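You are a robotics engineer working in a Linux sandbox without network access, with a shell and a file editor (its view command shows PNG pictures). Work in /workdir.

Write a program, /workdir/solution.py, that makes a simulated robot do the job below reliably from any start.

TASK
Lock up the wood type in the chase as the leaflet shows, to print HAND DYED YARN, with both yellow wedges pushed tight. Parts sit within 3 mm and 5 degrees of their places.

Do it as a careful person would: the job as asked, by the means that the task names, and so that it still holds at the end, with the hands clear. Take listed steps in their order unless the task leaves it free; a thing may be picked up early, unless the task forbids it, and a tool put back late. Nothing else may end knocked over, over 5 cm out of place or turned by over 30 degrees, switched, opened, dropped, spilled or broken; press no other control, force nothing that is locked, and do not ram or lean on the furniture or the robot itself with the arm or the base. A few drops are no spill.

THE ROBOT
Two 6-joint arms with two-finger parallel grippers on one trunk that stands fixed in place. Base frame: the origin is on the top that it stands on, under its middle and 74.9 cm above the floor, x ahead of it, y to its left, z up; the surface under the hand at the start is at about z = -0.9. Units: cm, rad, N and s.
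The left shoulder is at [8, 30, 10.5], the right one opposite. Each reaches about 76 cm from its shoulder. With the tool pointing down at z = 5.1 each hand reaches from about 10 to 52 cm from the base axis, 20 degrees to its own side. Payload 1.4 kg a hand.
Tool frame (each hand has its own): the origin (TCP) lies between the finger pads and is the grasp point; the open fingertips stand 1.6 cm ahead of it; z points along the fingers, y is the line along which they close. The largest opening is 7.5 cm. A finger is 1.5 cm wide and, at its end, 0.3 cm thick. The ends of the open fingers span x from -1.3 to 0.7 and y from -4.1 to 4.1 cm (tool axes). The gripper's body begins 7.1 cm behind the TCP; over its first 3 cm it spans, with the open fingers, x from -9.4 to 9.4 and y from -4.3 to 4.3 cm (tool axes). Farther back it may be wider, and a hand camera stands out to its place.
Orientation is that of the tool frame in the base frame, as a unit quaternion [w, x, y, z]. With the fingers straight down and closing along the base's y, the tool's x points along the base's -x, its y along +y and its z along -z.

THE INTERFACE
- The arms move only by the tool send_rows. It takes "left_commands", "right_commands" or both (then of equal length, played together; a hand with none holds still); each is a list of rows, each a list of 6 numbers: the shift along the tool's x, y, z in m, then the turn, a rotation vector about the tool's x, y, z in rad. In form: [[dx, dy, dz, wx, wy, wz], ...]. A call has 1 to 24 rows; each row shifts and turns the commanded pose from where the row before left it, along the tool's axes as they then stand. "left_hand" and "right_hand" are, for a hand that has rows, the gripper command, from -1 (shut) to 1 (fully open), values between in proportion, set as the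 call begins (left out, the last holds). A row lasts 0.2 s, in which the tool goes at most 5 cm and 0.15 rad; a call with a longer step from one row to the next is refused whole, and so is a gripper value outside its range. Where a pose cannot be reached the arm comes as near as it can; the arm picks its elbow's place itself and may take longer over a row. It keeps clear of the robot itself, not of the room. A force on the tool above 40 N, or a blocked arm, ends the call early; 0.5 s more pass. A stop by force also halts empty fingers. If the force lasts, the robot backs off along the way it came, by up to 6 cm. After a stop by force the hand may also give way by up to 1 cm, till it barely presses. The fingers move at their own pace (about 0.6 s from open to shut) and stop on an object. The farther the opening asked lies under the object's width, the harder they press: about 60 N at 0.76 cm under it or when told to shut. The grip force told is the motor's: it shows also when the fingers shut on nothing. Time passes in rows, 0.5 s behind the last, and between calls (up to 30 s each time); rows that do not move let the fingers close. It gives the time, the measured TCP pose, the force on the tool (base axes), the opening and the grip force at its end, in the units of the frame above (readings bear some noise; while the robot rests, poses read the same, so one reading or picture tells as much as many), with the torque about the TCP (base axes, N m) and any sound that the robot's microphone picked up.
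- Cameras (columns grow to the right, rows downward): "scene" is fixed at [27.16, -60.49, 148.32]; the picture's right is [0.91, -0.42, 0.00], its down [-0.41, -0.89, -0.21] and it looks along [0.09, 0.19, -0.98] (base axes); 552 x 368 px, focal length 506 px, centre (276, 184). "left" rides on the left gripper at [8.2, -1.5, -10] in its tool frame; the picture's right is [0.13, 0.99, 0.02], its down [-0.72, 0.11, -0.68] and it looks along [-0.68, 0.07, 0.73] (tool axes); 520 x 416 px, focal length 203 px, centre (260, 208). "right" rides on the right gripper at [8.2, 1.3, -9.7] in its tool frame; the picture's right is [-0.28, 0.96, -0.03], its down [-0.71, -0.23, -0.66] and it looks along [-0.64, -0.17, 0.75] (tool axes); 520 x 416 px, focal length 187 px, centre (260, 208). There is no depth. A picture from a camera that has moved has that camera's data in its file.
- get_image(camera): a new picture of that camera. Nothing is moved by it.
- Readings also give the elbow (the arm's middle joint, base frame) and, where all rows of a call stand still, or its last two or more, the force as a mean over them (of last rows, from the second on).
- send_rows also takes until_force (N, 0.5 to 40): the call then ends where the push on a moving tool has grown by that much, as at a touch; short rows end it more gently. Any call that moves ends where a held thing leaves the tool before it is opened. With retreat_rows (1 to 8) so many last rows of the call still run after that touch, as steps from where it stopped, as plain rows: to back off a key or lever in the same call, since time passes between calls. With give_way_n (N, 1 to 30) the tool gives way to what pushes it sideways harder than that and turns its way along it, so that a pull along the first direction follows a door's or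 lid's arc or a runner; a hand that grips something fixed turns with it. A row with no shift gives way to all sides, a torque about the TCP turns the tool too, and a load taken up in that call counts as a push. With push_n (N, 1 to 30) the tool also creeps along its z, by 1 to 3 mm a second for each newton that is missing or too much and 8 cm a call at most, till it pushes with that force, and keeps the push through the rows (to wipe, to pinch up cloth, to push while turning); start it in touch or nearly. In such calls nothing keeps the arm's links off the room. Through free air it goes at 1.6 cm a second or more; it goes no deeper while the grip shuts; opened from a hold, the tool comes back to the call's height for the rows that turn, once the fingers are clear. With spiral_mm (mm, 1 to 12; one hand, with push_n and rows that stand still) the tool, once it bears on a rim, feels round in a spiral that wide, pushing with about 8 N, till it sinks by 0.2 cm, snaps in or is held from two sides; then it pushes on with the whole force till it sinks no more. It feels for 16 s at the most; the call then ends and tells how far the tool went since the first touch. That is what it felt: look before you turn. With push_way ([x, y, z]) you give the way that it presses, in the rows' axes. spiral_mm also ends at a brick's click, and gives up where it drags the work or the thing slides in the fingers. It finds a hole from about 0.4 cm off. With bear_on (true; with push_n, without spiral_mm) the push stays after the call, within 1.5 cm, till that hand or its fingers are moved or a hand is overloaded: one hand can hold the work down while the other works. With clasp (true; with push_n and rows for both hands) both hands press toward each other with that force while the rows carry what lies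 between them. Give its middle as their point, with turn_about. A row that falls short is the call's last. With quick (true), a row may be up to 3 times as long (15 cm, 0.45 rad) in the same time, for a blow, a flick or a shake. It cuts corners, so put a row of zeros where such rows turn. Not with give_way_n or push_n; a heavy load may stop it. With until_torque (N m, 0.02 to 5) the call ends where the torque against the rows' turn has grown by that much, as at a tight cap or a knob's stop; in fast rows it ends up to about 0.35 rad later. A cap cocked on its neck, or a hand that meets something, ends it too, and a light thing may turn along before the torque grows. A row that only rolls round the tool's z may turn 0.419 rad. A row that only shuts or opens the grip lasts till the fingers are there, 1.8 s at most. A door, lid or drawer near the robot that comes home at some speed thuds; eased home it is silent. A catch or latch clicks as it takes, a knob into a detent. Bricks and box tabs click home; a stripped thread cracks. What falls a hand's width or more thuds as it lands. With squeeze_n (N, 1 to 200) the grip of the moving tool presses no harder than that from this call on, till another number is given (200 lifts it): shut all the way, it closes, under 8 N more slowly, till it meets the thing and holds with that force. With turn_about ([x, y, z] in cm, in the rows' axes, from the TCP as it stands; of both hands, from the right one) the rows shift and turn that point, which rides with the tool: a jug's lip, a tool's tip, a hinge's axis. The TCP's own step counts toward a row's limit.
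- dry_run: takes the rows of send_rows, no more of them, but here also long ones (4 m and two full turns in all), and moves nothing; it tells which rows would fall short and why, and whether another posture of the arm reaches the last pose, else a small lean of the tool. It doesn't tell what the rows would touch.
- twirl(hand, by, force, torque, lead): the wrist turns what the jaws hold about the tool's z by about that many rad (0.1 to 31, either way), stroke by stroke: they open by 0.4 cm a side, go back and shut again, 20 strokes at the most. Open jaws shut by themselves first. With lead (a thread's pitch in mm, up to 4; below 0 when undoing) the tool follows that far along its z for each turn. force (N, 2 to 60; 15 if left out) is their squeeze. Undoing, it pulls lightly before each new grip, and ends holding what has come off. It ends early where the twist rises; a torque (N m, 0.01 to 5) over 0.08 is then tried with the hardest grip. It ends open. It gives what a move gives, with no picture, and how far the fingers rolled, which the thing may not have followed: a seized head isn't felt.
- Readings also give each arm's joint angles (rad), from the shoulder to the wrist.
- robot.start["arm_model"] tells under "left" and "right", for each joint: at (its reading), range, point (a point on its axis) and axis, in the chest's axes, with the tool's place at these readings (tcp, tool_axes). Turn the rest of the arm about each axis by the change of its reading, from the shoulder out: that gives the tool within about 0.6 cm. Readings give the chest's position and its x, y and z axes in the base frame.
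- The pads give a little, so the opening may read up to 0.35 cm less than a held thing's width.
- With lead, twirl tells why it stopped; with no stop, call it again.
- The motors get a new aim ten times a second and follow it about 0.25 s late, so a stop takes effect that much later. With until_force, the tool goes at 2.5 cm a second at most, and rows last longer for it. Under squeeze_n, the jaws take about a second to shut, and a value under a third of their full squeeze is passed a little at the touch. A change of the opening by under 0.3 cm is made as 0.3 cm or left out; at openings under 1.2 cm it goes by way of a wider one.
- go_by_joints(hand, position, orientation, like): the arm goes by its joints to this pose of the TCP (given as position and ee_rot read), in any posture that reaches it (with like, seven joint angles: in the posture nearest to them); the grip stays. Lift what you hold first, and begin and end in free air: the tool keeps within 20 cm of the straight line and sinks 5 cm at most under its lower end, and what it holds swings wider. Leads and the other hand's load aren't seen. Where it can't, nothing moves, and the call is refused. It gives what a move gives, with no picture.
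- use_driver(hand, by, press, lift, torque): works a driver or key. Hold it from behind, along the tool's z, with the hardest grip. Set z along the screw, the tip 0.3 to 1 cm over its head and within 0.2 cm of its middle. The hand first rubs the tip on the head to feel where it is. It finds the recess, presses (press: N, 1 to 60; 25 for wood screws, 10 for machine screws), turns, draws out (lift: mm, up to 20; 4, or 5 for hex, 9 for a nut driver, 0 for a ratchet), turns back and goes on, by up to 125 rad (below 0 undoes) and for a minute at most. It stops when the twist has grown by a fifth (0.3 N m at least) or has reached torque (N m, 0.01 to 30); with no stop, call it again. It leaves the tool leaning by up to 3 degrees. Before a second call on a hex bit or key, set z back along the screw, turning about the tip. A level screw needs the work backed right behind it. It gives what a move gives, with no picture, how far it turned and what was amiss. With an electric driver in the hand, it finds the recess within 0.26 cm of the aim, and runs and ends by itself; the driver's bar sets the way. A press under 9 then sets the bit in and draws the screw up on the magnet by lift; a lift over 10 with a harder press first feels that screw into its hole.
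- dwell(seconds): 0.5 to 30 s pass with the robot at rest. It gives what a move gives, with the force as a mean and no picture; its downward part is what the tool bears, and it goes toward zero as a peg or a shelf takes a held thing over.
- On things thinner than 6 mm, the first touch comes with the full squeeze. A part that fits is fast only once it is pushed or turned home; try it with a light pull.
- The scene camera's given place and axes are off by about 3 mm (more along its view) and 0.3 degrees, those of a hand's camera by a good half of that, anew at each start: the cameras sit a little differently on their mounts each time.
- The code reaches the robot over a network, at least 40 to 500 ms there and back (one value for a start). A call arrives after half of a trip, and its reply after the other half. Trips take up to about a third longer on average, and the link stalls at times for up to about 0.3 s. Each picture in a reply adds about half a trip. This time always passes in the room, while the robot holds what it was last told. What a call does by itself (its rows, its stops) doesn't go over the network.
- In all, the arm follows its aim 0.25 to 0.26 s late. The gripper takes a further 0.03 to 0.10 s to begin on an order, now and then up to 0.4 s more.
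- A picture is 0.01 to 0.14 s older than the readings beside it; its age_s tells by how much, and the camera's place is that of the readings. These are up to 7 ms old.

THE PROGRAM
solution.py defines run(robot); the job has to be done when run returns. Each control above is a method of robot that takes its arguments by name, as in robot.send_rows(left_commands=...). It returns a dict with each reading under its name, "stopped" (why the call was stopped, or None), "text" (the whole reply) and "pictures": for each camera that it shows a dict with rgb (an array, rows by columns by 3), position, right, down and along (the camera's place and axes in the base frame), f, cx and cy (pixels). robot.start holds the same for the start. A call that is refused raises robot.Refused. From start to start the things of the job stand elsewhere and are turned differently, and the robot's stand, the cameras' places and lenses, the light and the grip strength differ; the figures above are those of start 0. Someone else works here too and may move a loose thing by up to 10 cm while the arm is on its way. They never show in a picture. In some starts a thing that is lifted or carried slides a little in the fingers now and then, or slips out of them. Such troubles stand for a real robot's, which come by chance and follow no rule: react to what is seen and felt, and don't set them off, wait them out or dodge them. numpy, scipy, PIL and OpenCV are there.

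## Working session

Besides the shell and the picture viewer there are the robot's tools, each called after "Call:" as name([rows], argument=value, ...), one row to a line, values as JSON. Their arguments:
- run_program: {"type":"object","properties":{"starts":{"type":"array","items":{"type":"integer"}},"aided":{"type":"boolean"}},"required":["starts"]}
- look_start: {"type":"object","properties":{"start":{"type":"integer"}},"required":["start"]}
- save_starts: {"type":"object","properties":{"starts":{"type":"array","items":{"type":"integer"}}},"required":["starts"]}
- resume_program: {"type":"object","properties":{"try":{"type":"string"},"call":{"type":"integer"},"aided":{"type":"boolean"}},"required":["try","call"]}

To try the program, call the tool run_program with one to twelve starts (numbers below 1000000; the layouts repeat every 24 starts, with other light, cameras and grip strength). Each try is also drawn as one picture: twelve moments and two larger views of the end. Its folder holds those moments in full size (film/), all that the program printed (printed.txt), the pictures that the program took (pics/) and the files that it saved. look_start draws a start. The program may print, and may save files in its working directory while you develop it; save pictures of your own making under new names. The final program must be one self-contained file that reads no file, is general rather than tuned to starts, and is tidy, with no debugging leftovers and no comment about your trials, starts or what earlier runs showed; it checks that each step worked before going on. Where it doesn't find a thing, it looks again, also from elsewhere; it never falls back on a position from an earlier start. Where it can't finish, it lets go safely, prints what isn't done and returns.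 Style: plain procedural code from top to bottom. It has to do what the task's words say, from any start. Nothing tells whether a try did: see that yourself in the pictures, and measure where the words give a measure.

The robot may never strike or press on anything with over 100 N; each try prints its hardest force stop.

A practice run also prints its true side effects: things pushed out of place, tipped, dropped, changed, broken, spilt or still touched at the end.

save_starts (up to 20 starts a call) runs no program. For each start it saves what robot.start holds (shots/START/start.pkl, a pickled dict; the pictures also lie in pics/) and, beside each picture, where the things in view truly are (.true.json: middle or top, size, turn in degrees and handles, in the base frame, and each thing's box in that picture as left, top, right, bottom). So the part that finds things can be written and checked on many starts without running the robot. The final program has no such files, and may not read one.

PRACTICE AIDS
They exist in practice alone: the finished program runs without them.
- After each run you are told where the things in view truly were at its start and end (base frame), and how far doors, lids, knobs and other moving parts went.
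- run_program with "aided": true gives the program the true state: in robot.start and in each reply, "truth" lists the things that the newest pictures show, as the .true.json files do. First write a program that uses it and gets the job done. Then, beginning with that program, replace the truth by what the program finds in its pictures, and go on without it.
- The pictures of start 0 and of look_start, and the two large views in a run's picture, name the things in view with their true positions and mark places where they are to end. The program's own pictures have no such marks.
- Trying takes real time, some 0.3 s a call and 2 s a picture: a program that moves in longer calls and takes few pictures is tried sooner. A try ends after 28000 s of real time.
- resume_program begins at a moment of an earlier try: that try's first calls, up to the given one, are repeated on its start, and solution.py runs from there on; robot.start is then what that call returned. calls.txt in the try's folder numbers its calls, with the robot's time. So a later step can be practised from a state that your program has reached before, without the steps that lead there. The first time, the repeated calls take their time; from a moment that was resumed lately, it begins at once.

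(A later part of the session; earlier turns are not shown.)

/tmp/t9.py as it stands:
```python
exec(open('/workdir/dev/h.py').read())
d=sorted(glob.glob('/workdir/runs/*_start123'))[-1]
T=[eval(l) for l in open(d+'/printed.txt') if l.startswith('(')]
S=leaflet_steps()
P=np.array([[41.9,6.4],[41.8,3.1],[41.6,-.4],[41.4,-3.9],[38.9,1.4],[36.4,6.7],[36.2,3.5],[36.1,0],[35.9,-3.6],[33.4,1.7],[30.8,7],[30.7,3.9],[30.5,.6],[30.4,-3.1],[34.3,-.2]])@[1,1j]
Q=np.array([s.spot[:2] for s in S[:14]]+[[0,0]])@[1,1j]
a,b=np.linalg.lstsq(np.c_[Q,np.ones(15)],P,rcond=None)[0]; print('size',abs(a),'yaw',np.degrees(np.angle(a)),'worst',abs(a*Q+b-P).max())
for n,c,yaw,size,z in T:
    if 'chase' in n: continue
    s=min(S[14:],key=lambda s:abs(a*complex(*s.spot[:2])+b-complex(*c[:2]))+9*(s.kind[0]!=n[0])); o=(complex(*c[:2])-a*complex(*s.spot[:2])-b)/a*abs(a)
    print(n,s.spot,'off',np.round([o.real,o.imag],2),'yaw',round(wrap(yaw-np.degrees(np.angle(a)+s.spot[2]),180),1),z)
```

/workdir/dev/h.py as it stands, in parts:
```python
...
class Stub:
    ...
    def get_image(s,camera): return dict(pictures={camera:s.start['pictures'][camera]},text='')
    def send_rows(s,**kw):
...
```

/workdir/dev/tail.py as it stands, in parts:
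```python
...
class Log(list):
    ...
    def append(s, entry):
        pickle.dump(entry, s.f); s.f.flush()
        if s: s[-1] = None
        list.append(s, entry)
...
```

```bash
cd /workdir && for r in 069 070 071; do echo "== $r"; cat runs/${r}_start123/solution.py; cat runs/${r}_start123/printed.txt; ls runs/${r}_start123/pics | tail -6; done; sed -n 1,110p solution.py
```

```text
== 069
import json
def run(robot):
    r = robot.get_image(camera="scene")
    json.dump(r["truth"], open("truth.json", "w"), default=lambda a: a.tolist())
    for t in r["truth"]:
        if any(k in t["name"] for k in ("chase", "wedge", "taper")):
            print(t["name"], t["centre"], t["yaw"], t["size"], t["foot_top_z"])
iron chase [34.3, -0.2, 0.4] -93.0 [20.8, 22.4, 1.8] [-0.5, 1.3]
dark taper stick [35.8, -6.9, 1.0] -3.0 [15.2, 3.2, 1.8] [0.1, 1.9]
840_scene.json
840_scene.png
== 070
def run(robot):
    seen = set()
    for x, y in ((18, 6), (18, -2), (24, -6), (32, 2)):
        try:
            robot.go_by_joints(hand="left", position=[x, y, 14], orientation=[0, 0.38, 0.925, 0])
        except robot.Refused as e:
            print("refused", str(e)[:80])
        for camera in ("left", "scene"):
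            for t in robot.get_image(camera=camera)["truth"]:
                if any(k in t["name"] for k in ("chase", "wedge", "taper")):
                    seen.add(str((t["name"], t["centre"], t["yaw"], t["size"], t["foot_top_z"])))
    print("\n".join(sorted(seen)))
refused it found no way there; nothing moved
refused it found no way there; nothing moved
('dark taper stick', [35.8, -6.9, 1.0], -3.0, [15.2, 3.2, 1.8], [0.1, 1.9])
('iron chase', [34.3, -0.2, 0.4], -93.0, [20.8, 22.4, 1.8], [-0.5, 1.3])
849_scene.json
849_scene.png
851_left.json
851_left.png
852_scene.json
852_scene.png
== 071
def run(robot):
    seen = set()
    robot.go_by_joints(hand="left", position=[18, 6, 14], orientation=[0, 0.38, 0.925, 0])
    robot.go_by_joints(hand="left", position=[18, -2, 14], orientation=[0, 0.38, 0.925, 0])
    for rows in ([[0, 0, 0, 0, 0.1, 0]] * 2, [[0, 0, 0, 0, 0.1, 0]] * 2, [[0, 0, 0, 0, 0, 0.3]], [[0, 0, 0, 0, 0, -0.3]] * 2,
                 [[0, 0, 0, 0, 0, -0.3]], [[0, 0, 0, 0, 0, -0.3]], [[0, 0, 0, 0, 0, -0.3]]):
        robot.send_rows(left_commands=rows)
        for t in robot.get_image(camera="left")["truth"]:
            if any(k in t["name"] for k in ("chase", "wedge", "taper")):
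                seen.add(str((t["name"], t["centre"], t["yaw"], t["size"], t["foot_top_z"])))
    print("\n".join(sorted(seen)))
('dark taper stick', [35.8, -6.9, 1.0], -3.0, [15.2, 3.2, 1.8], [0.1, 1.9])
('iron chase', [34.3, -0.2, 0.4], -93.0, [20.8, 22.4, 1.8], [-0.5, 1.3])
852_left.json
852_left.png
854_left.json
854_left.png
856_left.json
856_left.png
"""Locks up wood type in a chase, to print HAND DYED YARN.

The hand cameras find the parts. One Kalman filter keeps the parts' places together with the errors of the
arms, so that every picture also calibrates the arm that took it. Each part is set down a little off its place,
pushed home with the fingertips and checked by sight, in the leaflet's order.

Units are cm, rad and N. A frame is a 4 x 4 matrix, a spot is (x, y, yaw).
"""
from itertools import islice
from types import SimpleNamespace as Record

import cv2
import numpy as np
from scipy.spatial import KDTree
from scipy.spatial.distance import cdist
from scipy.spatial.transform import Rotation

job = Record()


class Trouble(Exception):
    """A move has not worked; it may be tried again."""


class GiveUp(Exception):
    """The job cannot be finished."""


# ---------------------------------------------------------------- geometry

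def shift(x, y=0.0, z=0.0):
    x, y, z = np.broadcast_arrays(x, y, z)
    frame = np.zeros(x.shape + (4, 4)) + np.eye(4)
    frame[..., 0, 3], frame[..., 1, 3], frame[..., 2, 3] = x, y, z
    return frame


def spin(axis, angle):
    """Turns about x, y or z (axis 0, 1 or 2)."""
    i, j = (axis + 1) % 3, (axis + 2) % 3
    frame = np.zeros(np.shape(angle) + (4, 4)) + np.eye(4)
    frame[..., i, i] = frame[..., j, j] = np.cos(angle)
    frame[..., j, i] = np.sin(angle)
    frame[..., i, j] = -frame[..., j, i]
    return frame


def scaled(factor):
    frame = np.multiply.outer(factor, np.eye(4))
    frame[..., 3, 3] = 1
    return frame


def nudged(v):
    """The frame given by x, y, yaw, z and two tilts."""
    return shift(v[..., 0], v[..., 1], v[..., 3]) @ spin(2, v[..., 2]) @ spin(0, v[..., 4]) @ spin(1, v[..., 5])


def at_spot(spot):
    spot = np.asarray(spot, float)
    return shift(spot[..., 0], spot[..., 1]) @ spin(2, spot[..., 2])


def spot_of(frame):
    return np.stack([frame[..., 0, 3], frame[..., 1, 3], np.arctan2(frame[..., 1, 0], frame[..., 0, 0])], -1)


def inverse(frame):
    return np.linalg.inv(frame)


def apply(frame, points):
    return points @ np.swapaxes(frame[..., :3, :3], -1, -2) + frame[..., None, :3, 3]


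def wrap(angle, period=2 * np.pi):
    return (angle + period / 2) % period - period / 2


def length(vectors):
    return np.sqrt(np.einsum("...i,...i", vectors, vectors))


def unit(vectors):
    return vectors / (length(vectors)[..., None] + 1e-9)


def lattice(*axes):
    return np.stack(np.meshgrid(*axes, indexing="ij"), -1).reshape(-1, len(axes)).astype(float)


def spread(reach, step):
    count = int(np.ceil(reach / step))
    return np.arange(-count, count + 1) * step


def rectangle(width, height):
    return np.array([[-1, -1], [1, -1], [1, 1], [-1, 1]]) * [width / 2, height / 2]


def outward(outline):
    """The normals of the sides of an anticlockwise outline."""
    return unit(np.roll(outline, -1, 0) - outline)[:, ::-1] * [1, -1]


def grown(outline, margin):
    return outline + margin * (outward(outline) + np.roll(outward(outline), 1, 0))


def prism(outline, low, high):
```

View /workdir/runs/071_start123/film.png

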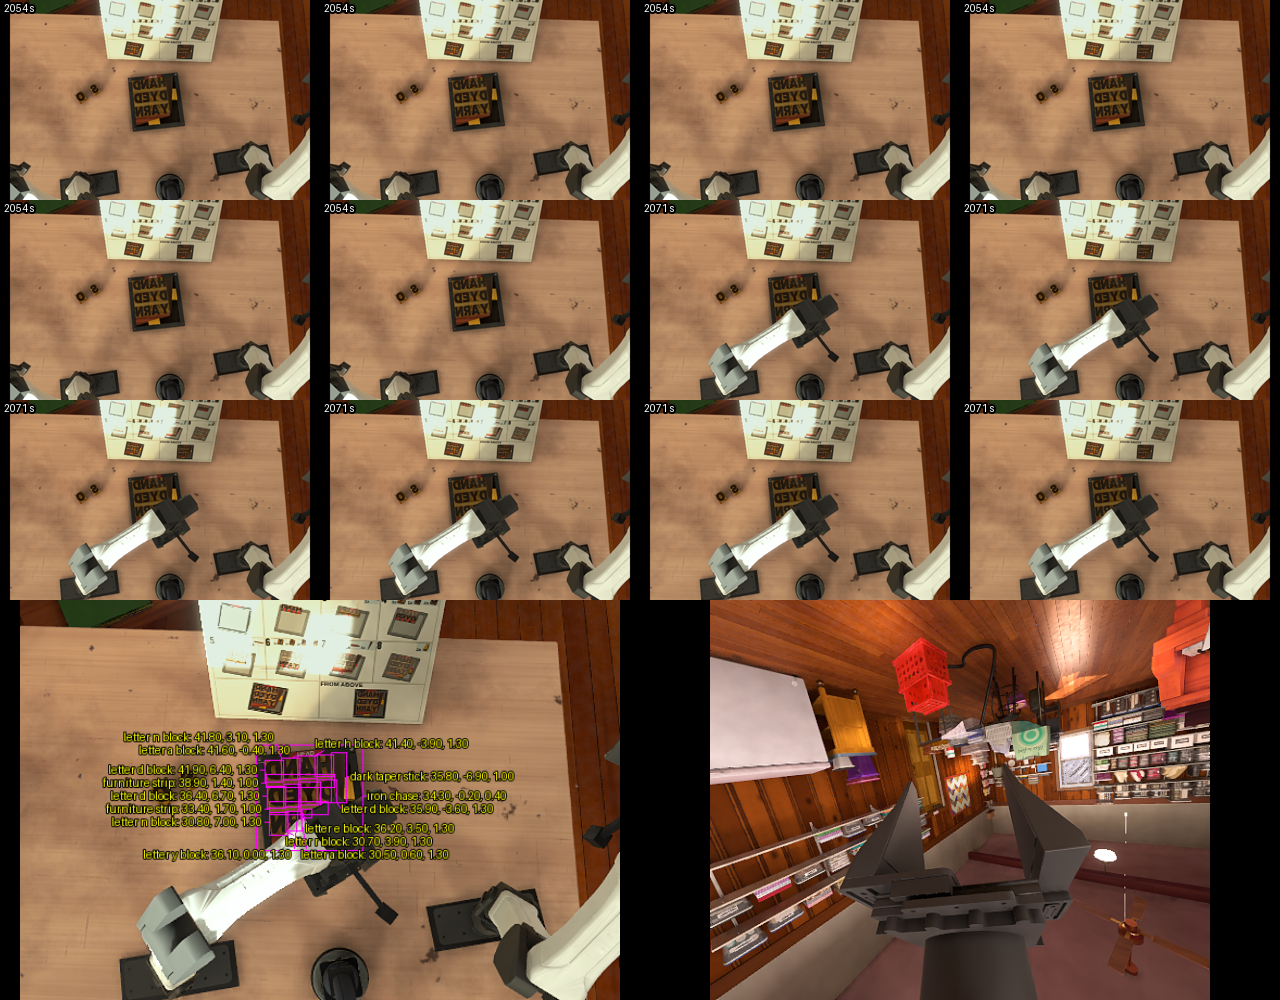

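```bash
cd /workdir && cmp solution.py dev/solution_067.py.txt && cat > solution.py <<'E'
def run(robot):
    seen = set()
    robot.go_by_joints(hand="left", position=[18, 6, 14], orientation=[0, 0.38, 0.925, 0])
    for p, q in (([26, 6, 12], [0, -0.707, 0.707, 0]), ([25, 3, 10], [0, -0.866, 0.5, 0]), ([25, 0, 10], [0, -0.925, 0.38, 0]),
                 ([24, 0, 10], [0, -1, 0, 0]), ([33, -5, 10], [0, -0.707, 0.707, 0]), ([24, 4, 10], [0, 0.707, 0.707, 0]), ([24, 4, 10], [0, 0.925, 0.38, 0])):
        try:
            robot.go_by_joints(hand="left", position=p, orientation=q)
        except robot.Refused as e:
            print("refused", p, q, str(e)[:80])
            continue
        truth = robot.get_image(camera="left")["truth"]
        print("view", p, q, len(truth), [t["name"] for t in truth])
        for t in truth:
            if any(k in t["name"] for k in ("chase", "wedge", "taper", "quoin")):
                seen.add(str((t["name"], t["centre"], t["yaw"], t["size"], t["foot_top_z"])))
    print("\n".join(sorted(seen)))
E
```

```text
(no output)
```

Call:
resume_program(try="067_start123", call=778, aided=true)

```text
start 123: the program ran to its end; ended at 2067 s after 11 calls; force stops 0; side effects: none; picture: runs/072_start123/film.png
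truly, at the start (base frame, cm): iron chase middle [34.3, -0.2, 0.4], turned -93.0 degrees; letter d block middle [48.2, 32.9, 0.7], turned 130.0 degrees; letter n block middle [53.4, 27.2, 0.7], turned -103.0 degrees; letter a block middle [35.5, -30.0, 0.7], turned 102.0 degrees; letter h block middle [42.3, -16.8, 0.7], turned 76.0 degrees; furniture strip middle [23.0, -37.0, 0.5], turned -152.0 degrees; letter d block middle [16.1, -5.5, 0.7], turned 109.0 degrees; letter e block middle [25.6, 18.6, 0.7], turned -103.0 degrees; letter y block middle [49.8, 17.7, 0.7], turned -51.0 degrees; letter d block middle [36.9, 16.9, 0.7], turned 141.0 degrees; furniture strip middle [25.1, -22.7, 0.5], turned 168.0 degrees; letter n block middle [40.9, -22.7, 0.7], turned -105.0 degrees; letter r block middle [33.5, -20.2, 0.7], turned -106.0 degrees; letter a block middle [30.7, 28.9, 0.7], turned -172.0 degrees; letter y block middle [18.2, 13.0, 0.7], turned 38.0 degrees; dark taper stick middle [41.6, -40.9, 0.5], turned 8.0 degrees
truly, at the end (base frame, cm): iron chase middle [34.3, -0.2, 0.4], turned -93.0 degrees; letter d block middle [35.9, -3.6, 1.3], turned -93.0 degrees; letter n block middle [30.8, 7.0, 1.3], turned -93.0 degrees; letter a block middle [41.6, -0.4, 1.3], turned -93.0 degrees; letter h block middle [41.4, -3.9, 1.3], turned 87.0 degrees; furniture strip middle [33.4, 1.7, 1.0], turned -93.0 degrees; letter d block middle [36.4, 6.7, 1.3], turned -93.0 degrees; letter e block middle [36.2, 3.5, 1.3], turned -93.0 degrees; letter y block middle [30.4, -3.1, 1.3], turned -93.0 degrees; letter d block middle [41.9, 6.4, 1.3], turned -93.0 degrees; furniture strip middle [38.9, 1.4, 1.0], turned -93.0 degrees; letter n block middle [41.8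, 3.1, 1.3], turned -93.0 degrees; letter r block middle [30.7, 3.9, 1.3], turned -93.0 degrees; letter a block middle [30.5, 0.6, 1.3], turned -93.0 degrees; letter y block middle [36.1, 0.0, 1.3], turned -93.0 degrees; dark taper stick middle [35.8, -6.9, 1.0], turned -3.0 degrees
refused [26, 6, 12] [0, -0.707, 0.707, 0] it found no way there; nothing moved
refused [25, 3, 10] [0, -0.866, 0.5, 0] it found no way there; nothing moved
refused [25, 0, 10] [0, -0.925, 0.38, 0] it found no way there; nothing moved
view [24, 0, 10] [0, -1, 0, 0] 16 ['iron chase', 'letter d block', 'letter n block', 'letter a block', 'letter h block', 'furniture strip', 'letter d block', 'letter e block', 'letter y block', 'letter d block', 'furniture strip', 'letter n block', 'letter r block', 'letter a block', 'letter y block', 'dark taper stick']
refused [33, -5, 10] [0, -0.707, 0.707, 0] it found no way there; nothing moved
view [24, 4, 10] [0, 0.707, 0.707, 0] 16 ['iron chase', 'letter d block', 'letter n block', 'letter a block', 'letter h block', 'furniture strip', 'letter d block', 'letter e block', 'letter y block', 'letter d block', 'furniture strip', 'letter n block', 'letter r block', 'letter a block', 'letter y block', 'dark taper stick']
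view [24, 4, 10] [0, 0.925, 0.38, 0] 16 ['iron chase', 'letter d block', 'letter n block', 'letter a block', 'letter h block', 'furniture strip', 'letter d block', 'letter e block', 'letter y block', 'letter d block', 'furniture strip', 'letter n block', 'letter r block', 'letter a block', 'letter y block', 'dark taper stick']
('dark taper stick', [35.8, -6.9, 1.0], -3.0, [15.2, 3.2, 1.8], [0.1, 1.9])
('iron chase', [34.3, -0.2, 0.4], -93.0, [20.8, 22.4, 1.8], [-0.5, 1.3])
```

```bash
cd /workdir && cp dev/solution_067.py.txt solution.py && cmp solution.py dev/solution_067.py.txt && echo RESTORED && python /tmp/t9.py
```

```text
RESTORED
size 1.0185757384053744 yaw -92.70098695295576 worst 0.0561744670669161
dark taper stick [ 6.48  1.84 -1.57] off [ 0.01 -0.01] yaw -0.3 [0.1, 1.9]
```

```bash
cd /workdir && ls runs/072_start123/pics && python - <<'E'
import glob
from PIL import Image
f=sorted(glob.glob('/workdir/runs/072_start123/pics/*left.png'))[-3:]
im=Image.new('RGB',(520*3,416))
for i,p in enumerate(f): im.paste(Image.open(p),(520*i,0))
im.save('/workdir/v/p072.png')
E
cat $(ls runs/072_start123/pics/*left.json | tail -3)
```

```text
846_left.json
846_left.png
849_left.json
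849_left.png
851_left.json
851_left.png
{"position": [32.75, 1.6, 20.43], "right": [0.2162, -0.9761, 0.0202], "down": [-0.7474, -0.1522, 0.6467], "along": [-0.6282, -0.1549, -0.7625], "f": 167.0, "cx": 260.0, "cy": 208.0, "age_s": 0.046}{"position": [22.56, 12.77, 20.07], "right": [0.9808, 0.1949, 0.0079], "down": [0.1435, -0.7485, 0.6474], "along": [0.1321, -0.6339, -0.7621], "f": 167.0, "cx": 260.0, "cy": 208.0, "age_s": 0.039}{"position": [29.27, 11.0, 19.81], "right": [0.8398, -0.543, 0.0], "down": [-0.4168, -0.6445, 0.6411], "along": [-0.3481, -0.5384, -0.7675], "f": 167.0, "cx": 260.0, "cy": 208.0, "age_s": 0.033}
```

View /workdir/v/p072.png

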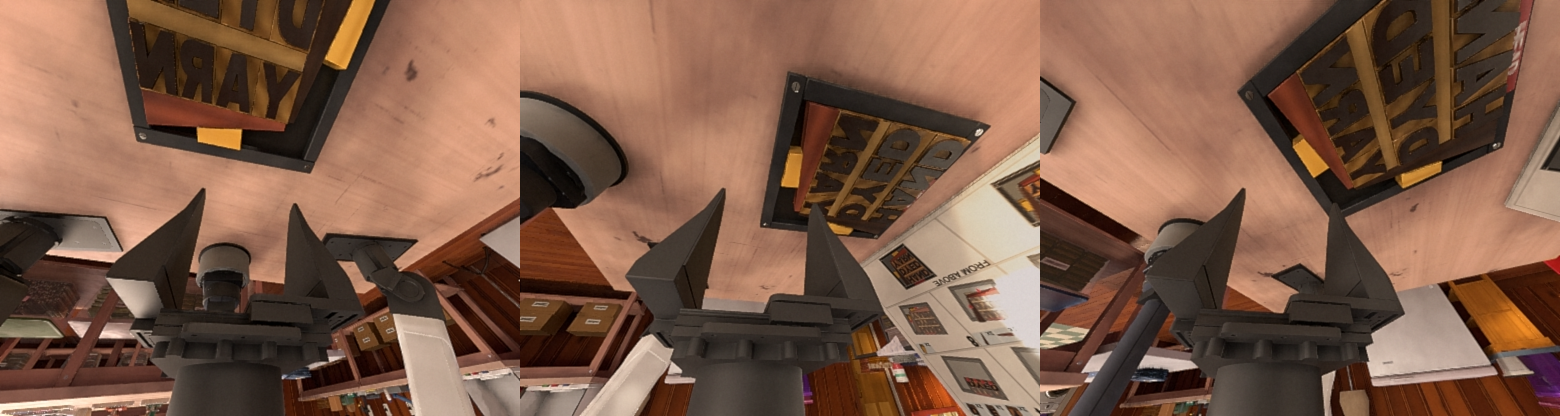

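```bash
cd /workdir && cmp solution.py dev/solution_067.py.txt && cat > solution.py <<'E'
def run(robot):
    seen = set()
    robot.go_by_joints(hand="left", position=[18, 6, 14], orientation=[0, 0.38, 0.925, 0])
    robot.go_by_joints(hand="left", position=[24, 0, 10], orientation=[0, -1, 0, 0])
    for row in ([0.02, 0, 0.03, 0, 0, 0], [-0.04, 0, 0, 0, 0, 0], [-0.03, 0, 0.01, 0, 0, 0], [-0.03, 0, 0, 0, 0, 0]):
        robot.send_rows(left_commands=[row, [0] * 6, [0] * 6])
        truth = robot.get_image(camera="left")["truth"]
        print("view", len(truth), [t["name"] for t in truth])
        for t in truth:
            if any(k in t["name"] for k in ("chase", "wedge", "taper", "quoin")):
                seen.add(str((t["name"], t["centre"], t["yaw"], t["size"], t["foot_top_z"])))
    print("\n".join(sorted(seen)))
E
```

```text
(no output)
```

Call:
resume_program(try="067_start123", call=778, aided=true)

```text
start 123: the program ran to its end; ended at 2069 s after 10 calls; force stops 0; side effects: none; picture: runs/073_start123/film.png
truly, at the start (base frame, cm): iron chase middle [34.3, -0.2, 0.4], turned -93.0 degrees; letter d block middle [48.2, 32.9, 0.7], turned 130.0 degrees; letter n block middle [53.4, 27.2, 0.7], turned -103.0 degrees; letter a block middle [35.5, -30.0, 0.7], turned 102.0 degrees; letter h block middle [42.3, -16.8, 0.7], turned 76.0 degrees; furniture strip middle [23.0, -37.0, 0.5], turned -152.0 degrees; letter d block middle [16.1, -5.5, 0.7], turned 109.0 degrees; letter e block middle [25.6, 18.6, 0.7], turned -103.0 degrees; letter y block middle [49.8, 17.7, 0.7], turned -51.0 degrees; letter d block middle [36.9, 16.9, 0.7], turned 141.0 degrees; furniture strip middle [25.1, -22.7, 0.5], turned 168.0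 degrees; letter n block middle [40.9, -22.7, 0.7], turned -105.0 degrees; letter r block middle [33.5, -20.2, 0.7], turned -106.0 degrees; letter a block middle [30.7, 28.9, 0.7], turned -172.0 degrees; letter y block middle [18.2, 13.0, 0.7], turned 38.0 degrees; dark taper stick middle [41.6, -40.9, 0.5], turned 8.0 degrees
truly, at the end (base frame, cm): iron chase middle [34.3, -0.2, 0.4], turned -93.0 degrees; letter d block middle [35.9, -3.6, 1.3], turned -93.0 degrees; letter n block middle [30.8, 7.0, 1.3], turned -93.0 degrees; letter a block middle [41.6, -0.4, 1.3], turned -93.0 degrees; letter h block middle [41.4, -3.9, 1.3], turned 87.0 degrees; furniture strip middle [33.4, 1.7, 1.0], turned -93.0 degrees; letter d block middle [36.4, 6.7, 1.3], turned -93.0 degrees; letter e block middle [36.2, 3.5, 1.3], turned -93.0 degrees; letter y block middle [30.4, -3.1, 1.3], turned -93.0 degrees; letter d block middle [41.9, 6.4, 1.3], turned -93.0 degrees; furniture strip middle [38.9, 1.4, 1.0], turned -93.0 degrees; letter n block middle [41.8, 3.1, 1.3], turned -93.0 degrees; letter r block middle [30.7, 3.9, 1.3], turned -93.0 degrees; letter a block middle [30.5, 0.6, 1.3], turned -93.0 degrees; letter y block middle [36.1, 0.0, 1.3], turned -93.0 degrees; dark taper stick middle [35.8, -6.9, 1.0], turned -3.0 degrees
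view 16 ['iron chase', 'letter d block', 'letter n block', 'letter a block', 'letter h block', 'furniture strip', 'letter d block', 'letter e block', 'letter y block', 'letter d block', 'furniture strip', 'letter n block', 'letter r block', 'letter a block', 'letter y block', 'dark taper stick']
view 16 ['iron chase', 'letter d block', 'letter n block', 'letter a block', 'letter h block', 'furniture strip', 'letter d block', 'letter e block', 'letter y block', 'letter d block', 'furniture strip', 'letter n block', 'letter r block', 'letter a block', 'letter y block', 'dark taper stick']
view 16 ['iron chase', 'letter d block', 'letter n block', 'letter a block', 'letter h block', 'furniture strip', 'letter d block', 'letter e block', 'letter y block', 'letter d block', 'furniture strip', 'letter n block', 'letter r block', 'letter a block', 'letter y block', 'dark taper stick']
view 16 ['iron chase', 'letter d block', 'letter n block', 'letter a block', 'letter h block', 'furniture strip', 'letter d block', 'letter e block', 'letter y block', 'letter d block', 'furniture strip', 'letter n block', 'letter r block', 'letter a block', 'letter y block', 'dark taper stick']
('dark taper stick', [35.8, -6.9, 1.0], -3.0, [15.2, 3.2, 1.8], [0.1, 1.9])
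('iron chase', [34.3, -0.2, 0.4], -93.0, [20.8, 22.4, 1.8], [-0.5, 1.3])
```

```bash
cd /workdir && cp dev/solution_067.py.txt solution.py && cmp solution.py dev/solution_067.py.txt && echo RESTORED && python /tmp/t9.py; python - <<'E'
import glob
from PIL import Image
d=sorted(glob.glob('/workdir/runs/*_start123'))[-1]
f=sorted(glob.glob(d+'/pics/*left.png'))[-4:]
print(f)
im=Image.new('RGB',(520*2,416*2))
for i,p in enumerate(f): im.paste(Image.open(p),(520*(i%2),416*(i//2)))
im.save('/workdir/v/p073.png')
E
cat dev/ver.py; grep -n "def leaflet_steps" -A32 solution.py; grep -n "wedge" solution.py | head -30
```

```text
RESTORED
size 1.0185757384053744 yaw -92.70098695295576 worst 0.0561744670669161
dark taper stick [ 6.48  1.84 -1.57] off [ 0.01 -0.01] yaw -0.3 [0.1, 1.9]
['/workdir/runs/073_start123/pics/844_left.png', '/workdir/runs/073_start123/pics/846_left.png', '/workdir/runs/073_start123/pics/848_left.png', '/workdir/runs/073_start123/pics/850_left.png']
# ver.py RUN... : the last hand pictures are registered on the glyphs alone; targets are drawn, wedge offsets fitted
exec(open('dev/h.py').read())
from scipy.optimize import minimize
S=leaflet_steps(); R0=20
n=22*R0; ink=np.zeros((n,n),np.uint8); area=np.zeros((n,n),np.uint8)
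px=lambda P,R=R0,n=n:np.round((P[:,:2]*[R,-R]+n/2-.5)*16).astype(np.int32)
for s in S:
    if s.kind in GLYPHS:
        cv2.fillPoly(area,[px(SHAPES[s.kind].outline+s.spot[:2])],255,8,4)
        for i,l in enumerate(GLYPHS[s.kind]): cv2.fillPoly(ink,[px(np.reshape(l,(-1,2))/100+s.spot[:2])],255*(i==0),cv2.LINE_AA,4)
yy,xx=np.nonzero(area[::2,::2]); P=np.c_[(2*xx+.5-n/2)/R0,-(2*yy+.5-n/2)/R0,0*xx+2.27]; val=cv2.GaussianBlur(ink,(0,0),1.5)[2*yy,2*xx]/127.5-1
which=np.array([np.abs((P[:,:2]-s.spot[:2])/SHAPES[s.kind].outline.max(0)).max(1) for s in S if s.kind in GLYPHS]).argmin(0)
def proj(v,M,Q):
    c=apply(M,Q); return c[:,:2]/np.maximum(c[:,2:],.1)*v.f+[259.5,207.5]
def smp(im,uv):
    uv=np.float32(uv); k=len(uv); uv=np.r_[uv,np.zeros((-k%1000,2),np.float32)].reshape(-1,1000,2)
    r=cv2.remap(im,uv,None,cv2.INTER_LINEAR); return r.reshape(-1,*im.shape[2:])[:k]
def score(v,M,g,st=1):
    uv=proj(v,M,P[::st]); a,w=smp(g,uv).T; t=val[::st]; k=which[::st]; B=lambda x:np.bincount(k,x*w,12); N=B(1+0*a)+1e-3
    c=B(a*t)-B(a)*B(t)/N; return (c/np.sqrt(np.abs((B(a*a)-B(a)**2/N+.003*N)*(B(t*t)-B(t)**2/N))+1e-3)*N/np.bincount(k,minlength=12)).sum()
def six(p):
    M=shift(*p[:3]); M[:3,:3]=Rotation.from_rotvec(p[3:]/8).as_matrix(); return shift(-2,2,2)@M@shift(2,-2,-2)
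def views_of(run,count):
    V=[]
    for f in [f for f in sorted(glob.glob(f'runs/{run}/pics/*.png'),key=lambda f:int(os.path.basename(f).split('_')[0])) if 'scene' not in f][-count:]:
        d=json.load(open(f[:-3]+'json')); F=np.eye(4); F[:3]=np.array([d[k] for k in('right','down','along','position')]).T
        rgb=cv2.imread(f)[...,::-1].copy(); g=-np.log(rgb[...,0]/255.+.1).astype(np.float32)
        l=cv2.GaussianBlur(np.log(rgb/255.+.1),(0,0),5); m=np.ones_like(g); m[190:]=(l[...,0]-l[...,2])[190:]>np.median((l[...,0]-l[...,2])[350:,220:300])+.15
        V.append(Record(name=os.path.basename(f)[:-4],F=F,f=d['f'],rgb=rgb,g=[np.dstack([cv2.GaussianBlur(g,(0,0),b),m]) for b in(2.5,.7)]))
    return V
def coarse(v):
    R=3; c=v.F[:3,3]; Q=lattice(spread(36,1/R)[::-1],spread(36,1/R),[2.5])[:,[1,0,2]]+[*c[:2],0]; k=int(len(Q)**.5)
    a,w=smp(v.g[1],proj(v,inverse(v.F),Q)).T; a,w=a.reshape(k,k),w.reshape(k,k); B=lambda x:cv2.GaussianBlur(x*w,(0,0),4)/(cv2.GaussianBlur(w,(0,0),4)+1e-3); a=a-B(a); a=np.float32(w*a/np.sqrt(B(a*a)+.01)); best=[]
    T=cv2.GaussianBlur(np.float32((ink/127.5-1-val.mean())*(area>0)),(0,0),3)
    for sc in(.9,.97,1.04,1.12):
        for yaw in range(0,360,4):
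            A=cv2.getRotationMatrix2D((n/2,n/2),yaw,sc*R/R0); A[:,2]+=42-n/2; r=cv2.matchTemplate(a,cv2.warpAffine(T,A,(85,85)),cv2.TM_CCORR); _,m,_,(x,y)=cv2.minMaxLoc(r)
            best.append((m/sc**2,sc,yaw,Q.reshape(k,k,3)[y+42,x+42]))
    best.sort(key=lambda b:-b[0]); out=[]
    for b in best:
        if all(abs(wrap(b[2]-o[2],360))>12 for o in out): out.append(b)
    return [inverse(v.F)@shift(*q)@spin(2,np.radians(yaw))@scaled(sc)@shift(0,0,-2.27) for _,sc,yaw,q in out[:2]]
def fit(v):
    res=[]
    for M in coarse(v):
        for g,st in((v.g[0],7),(v.g[1],3)):
            r=minimize(lambda p:-score(v,M@six(p),g,st),np.zeros(6),method='BFGS',options=dict(eps=.01,maxiter=40)); M=M@six(r.x)
        res.append((-r.fun,M))
    v.score,M=max(res,key=lambda r:r[0]); r=minimize(lambda p:-score(v,M@six(p),v.g[1],2),np.zeros(6),method='Nelder-Mead',options=dict(initial_simplex=np.r_[np.zeros((1,6)),np.eye(6)*.08],maxfev=400)); v.M=M@six(r.x); v.score=-r.fun
def top(v,mid,half,R,z):
    Q=lattice(spread(half[1],1/R)[::-1],spread(half[0],1/R),[z])[:,[1,0,2]]+[*mid,0]; w=len(spread(half[0],1/R)); im=smp(v.rgb,proj(v,v.M,Q)).reshape(-1,w,3); im=(255*(im/255.)**.65).astype(np.uint8); eye=np.linalg.inv(v.M)[:3,3]
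    for s in S[-4:]:
        sh=SHAPES[s.kind]; Q=apply(at_spot(s.spot),np.c_[sh.outline,np.full(4,sh.top)]); Q=eye+(Q-eye)*(eye[2]-z)/(eye[2]-Q[:,2:]); C=(Q[:,:2]-mid)*[R,-R]+[w//2,len(im)//2]
        for a,b in zip(C,np.roll(C,1,0)):
            for c in np.linspace(a,b,max(2,int(length(a-b)/7))): cv2.circle(im,tuple(np.round(c*16).astype(int)),12,(0,0,255) if s.kind=='wedge' else (0,255,255),-1,cv2.LINE_AA,4)
    return im
def quality(v,s):
    Q=lattice([-2,0,2],[-1,0,1],[2.08]); Q=apply(at_spot(s.spot),Q); uv=proj(v,v.M,Q); eye=np.linalg.inv(v.M)[:3,3]-Q[4]
    return (v.score>1.5)*min(v.score,5)*smp(v.g[1],uv)[:,1].mean()**3*eye[2]/length(eye)**2
if __name__=='__main__':
  for run in sys.argv[1:]:
    V=views_of(run,5)
    for v in V: fit(v)
    print(run,[(v.name,round(v.score,1)) for v in V],flush=True); pickle.dump([(v.name,v.M,v.score) for v in V],open(f'v/ver_{run}.pkl','wb')); ims=[]
    v=max(V[-3:],key=lambda v:v.score); ims.append(top(v,[0,0],[11,11.5],14,2.08)); cv2.putText(ims[-1],f'{run} {v.name}',(3,12),0,.4,(0,255,255))
    v=max(V,key=lambda v:quality(v,S[-2])); a=top(v,S[-2].spot[:2]-[1,0],[3,5.75],28,2.08); cv2.putText(a,v.name,(3,12),0,.4,(0,255,255))
    v=max(V[-2:],key=lambda v:quality(v,S[-1])); b=np.rot90(top(v,S[-1].spot[:2]+[0,1],[8.05,3.5],20,2.08)).copy(); cv2.putText(b,v.name,(3,12),0,.4,(0,255,255))
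    h=min(map(len,[ims[0],a,b])); cv2.imwrite(f'v/ver_{run}.png',np.hstack([i[:h] for i in(ims[0],a,b)])[...,::-1])
2539:def leaflet_steps():
2540-    """The parts in the leaflet's order, with their spots in the chase, whose head is at +y."""
2541-    steps = []
2542-    (left, foot), (right, head) = -INSIDE / 2, INSIDE / 2
2543-    y = head
2544-    for line in LINES:
2545-        if line != LINES[0]:
2546-            steps.append(("strip", [left + 6.705, y - STRIP_WIDTH / 2, 0]))
2547-            y -= STRIP_WIDTH
2548-        x = left
2549-        for letter in line:
2550-            steps.append((letter, [x + LETTER_WIDTH[letter] / 2, y - LETTER_LENGTH / 2, 0]))
2551-            x += LETTER_WIDTH[letter]
2552-        y -= LETTER_LENGTH
2553-    steps += [("dark taper", [x + 1.553, head - 7.475, -np.pi / 2]), ("red taper", [left + 6.68, y - 1.475, 0]),
2554-              ("wedge", [right - 0.86, head - 7.475, np.pi / 2 - HALF_TAPER]),
2555-              ("wedge", [left + 6.68, foot + 0.86, np.pi + HALF_TAPER])]
2556-    return [Record(kind=kind, spot=np.array(spot), thing=None, done=False, force=SNUG, fetches=0, drags=0, landings=0,
2557-                   searches=0, stuck=0, inspections=0, pushes=[0, 0], firm=False, doubted=False)
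2558-            for kind, spot in steps]
2559-
2560-
2561-def loose_parts(step):
2562-    return [thing for thing in job.things if upright_kind(thing) == step.kind
2563-            and not any(thing is other.thing for other in job.steps if other is not step)]
2564-
2565-
2566-def fetch(step):
2567-    """Takes up the handiest part for a step, or first draws it to where it can be taken."""
2568-    for _ in range(2):
2569-        for thing in job.things:
2570-            if (not loose_parts(step) and step.kind in LETTERS and thing.kind in LETTERS
2571-                    and lacking(thing.kind) < 0 and not thing.seated):
231:SHAPES["wedge"] = block_shape([[-2.15, -1.04], [2.15, -0.68], [2.15, 0.68], [-2.15, 1.04]], 2.08, dark=-0.15)
241:GLOW = {"wedge": [0, 1, -0.6], "strip": [1, 0, -0.6], "red taper": [1, 0, -0.6]}
248:         "wedge": [[-0.55, -9, 0.5, -0.03, 0.08], [9, 0.35, 9, 9, 9]],
251:NEEDED = [*"".join(LINES), "strip", "strip", "dark taper", "red taper", "wedge", "wedge"]
253:            ["wedge", "block on its face", "block on its side", "block on its end"]]
1648:    tips = 0.85 if thing.kind == "wedge" else 0.9 * job.x[SIZE] if "taper" in thing.kind else 0.6
1679:    if thing.kind == "wedge":
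1709:    if thing.kind == "wedge":
1823:    # A wedge that is squeezed hard by its slanting sides may shoot out.
1824:    send(arm, [arm.aim] * 5, 0, squeeze_n=16 if thing.kind == "wedge" and abs(hold[0, 1]) < 0.7 else 35)
2119:    if kind in ("strip", "wedge") and frame[2, 2] < 0:
2278:SNUG, TIGHT = 4, 16  # the forces on the wedges
2290:    return -off @ spin(2, step.spot[2])[:2, 0] if step.kind == "wedge" else (off * [1, -1]).max()
2391:def drive_wedge(step):
2392:    """Pushes a wedge along its wall until it goes no farther under the step's force, bearing down on it so that
2394:    place, wedge = in_chase(step.spot), step.thing
2396:    distance = max((place - thing_frame(wedge))[:3, 3] @ way, 0)
2397:    arm, tool, far = get_behind(wedge, way[:2], distance)
2401:        job.x[wedge.slot[:2]] += (far - 0.4) * way[:2]
2402:        loosen(wedge, 0.4, 0.05)
2403:        check_on(arm, wedge)
2405:    home = shift(*((place - thing_frame(wedge)) @ [-2.15, 0, 0, 1])[:2]) @ tool
2414:    job.x[wedge.slot[:3]] = spot_of(shift(*(min(along, 0) * way)) @ place)
2415:    reset_doubt(wedge, [0.3, 0.3, 0.04, 0.12, 0.01, 0.04])
2419:    check_on(arm, wedge, 1 + (step.force == TIGHT))
2432:def end_lifts(wedge):
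2433:    """How far a wedge's two ends stand above the chase's floor."""
2434:    return apply(inverse(in_chase([0, 0, 0])) @ thing_frame(wedge), lattice([-2.15, 2.15], [0], [0]))[:, 2]
2451:def tamp(wedge):
2452:    """Presses down a wedge that has climbed."""
```

View /workdir/v/p073.png

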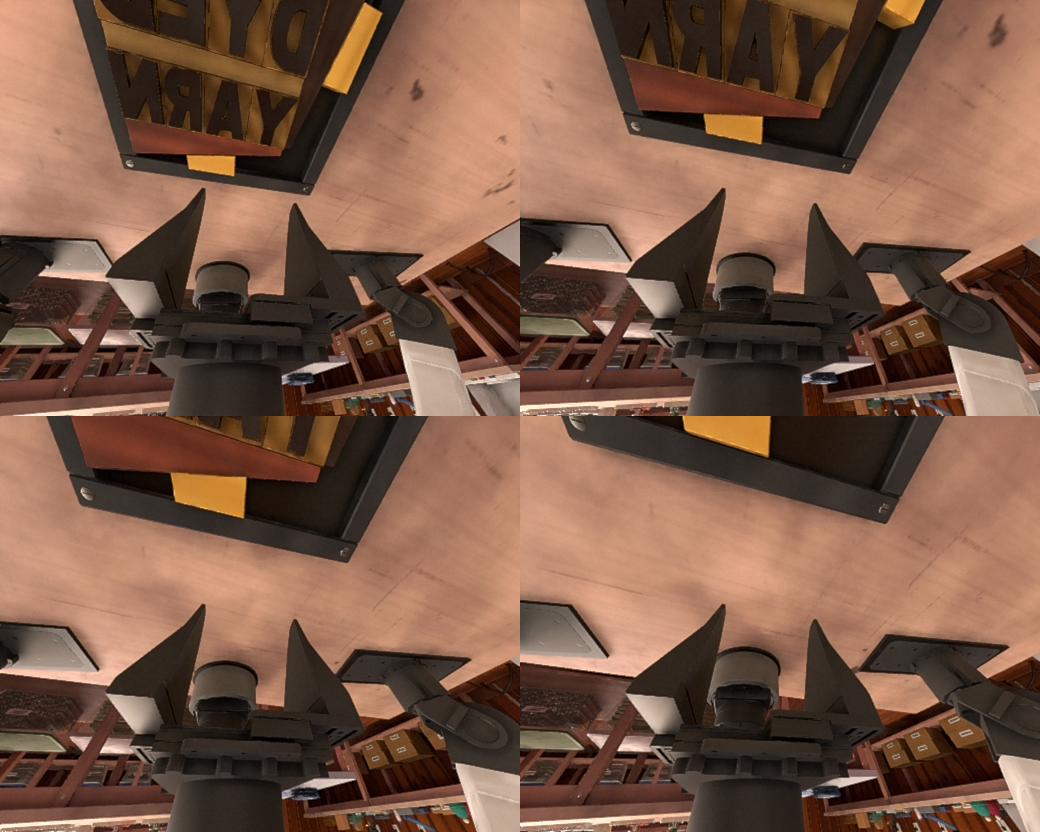

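```bash
cd /workdir && sed -n 205,236p solution.py; python - <<'E'
import cv2,numpy as np
out=[]
for n,(x0,x1,y0,y1) in (('848',(55,375,0,155)),('846',(85,405,45,185))):
    im=cv2.imread(f'/workdir/runs/073_start123/pics/{n}_left.png')[y0:y1,x0:x1]
    im=cv2.resize((255*(im/255.)**.7).astype(np.uint8),None,fx=5,fy=5,interpolation=cv2.INTER_CUBIC); out.append(im)
    cv2.imwrite(f'/workdir/v/z{n}.png',im)
E
```

```text
def chase_shape():
    shape = block_shape(rectangle(*OUTSIDE), WALL_TOP)
    shape.edges = np.vstack([edge_points(shape.outline, 0.7, np.nan, WALL_TOP, 0.7, 0.1),
                             edge_points(shape.outline, 0.9, 0.4, np.nan, 0.7, 0.25),
                             edge_points(rectangle(6.8, 1.26) + [0, 10.17], 0.4, 1.78, 1.78, 0.7, 0.15, hole=True)])
    wall, middle = (OUTSIDE - INSIDE) / 2, (OUTSIDE + INSIDE) / 4
    shape.solids = [prism(shape.outline, 0, FLOOR)]
    for side in (1, -1):
        shape.solids += [prism(rectangle(wall[0], OUTSIDE[1]) + [side * middle[0], 0], 0, WALL_TOP),
                         prism(rectangle(OUTSIDE[0], wall[1]) + [0, side * middle[1]], 0, WALL_TOP)]
    return shape


# The spare letters, O and S, may be of other sizes than the rest.
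SHAPES = {letter: letter_shape(letter) for letter in GLYPHS}
SHAPES.update({f"{letter} of size {size}": letter_shape(letter, size)
               for letter in "OS" for size in (0.92, 1.07, 1.14)})
LETTERS = list(SHAPES)
SHAPES["chase"] = chase_shape()
SHAPES["strip"] = block_shape(rectangle(13.41, STRIP_WIDTH), STICK_TOP, np.pi, -0.3)
STRIP_ON_SIDE = "strip fallen on face 1"
SHAPES[STRIP_ON_SIDE] = block_shape(rectangle(STICK_TOP, 13.41), STRIP_WIDTH, np.pi, -0.3)
SHAPES["dark taper"] = block_shape([[-7.475, -1.553], [7.475, -1.553], [7.475, -0.94], [-7.475, 1.553]],
                                   STICK_TOP, dark=0.2)
SHAPES["red taper"] = block_shape([[-6.68, -1.475], [6.68, 0.752], [6.68, 1.475], [-6.68, 1.475]], STICK_TOP)
SHAPES["wedge"] = block_shape([[-2.15, -1.04], [2.15, -0.68], [2.15, 0.68], [-2.15, 1.04]], 2.08, dark=-0.15)
SHAPES["block on its face"] = block_shape(rectangle(3.3, LETTER_LENGTH), LETTER_TOP, np.pi)
SHAPES["block on its side"] = block_shape(rectangle(2.0, LETTER_LENGTH), 3.3, np.pi)
SHAPES["block on its end"] = block_shape(rectangle(3.3, 1.9), LETTER_LENGTH, np.pi)

# On the chase's dark floor only the top of the dark taper shows.
```

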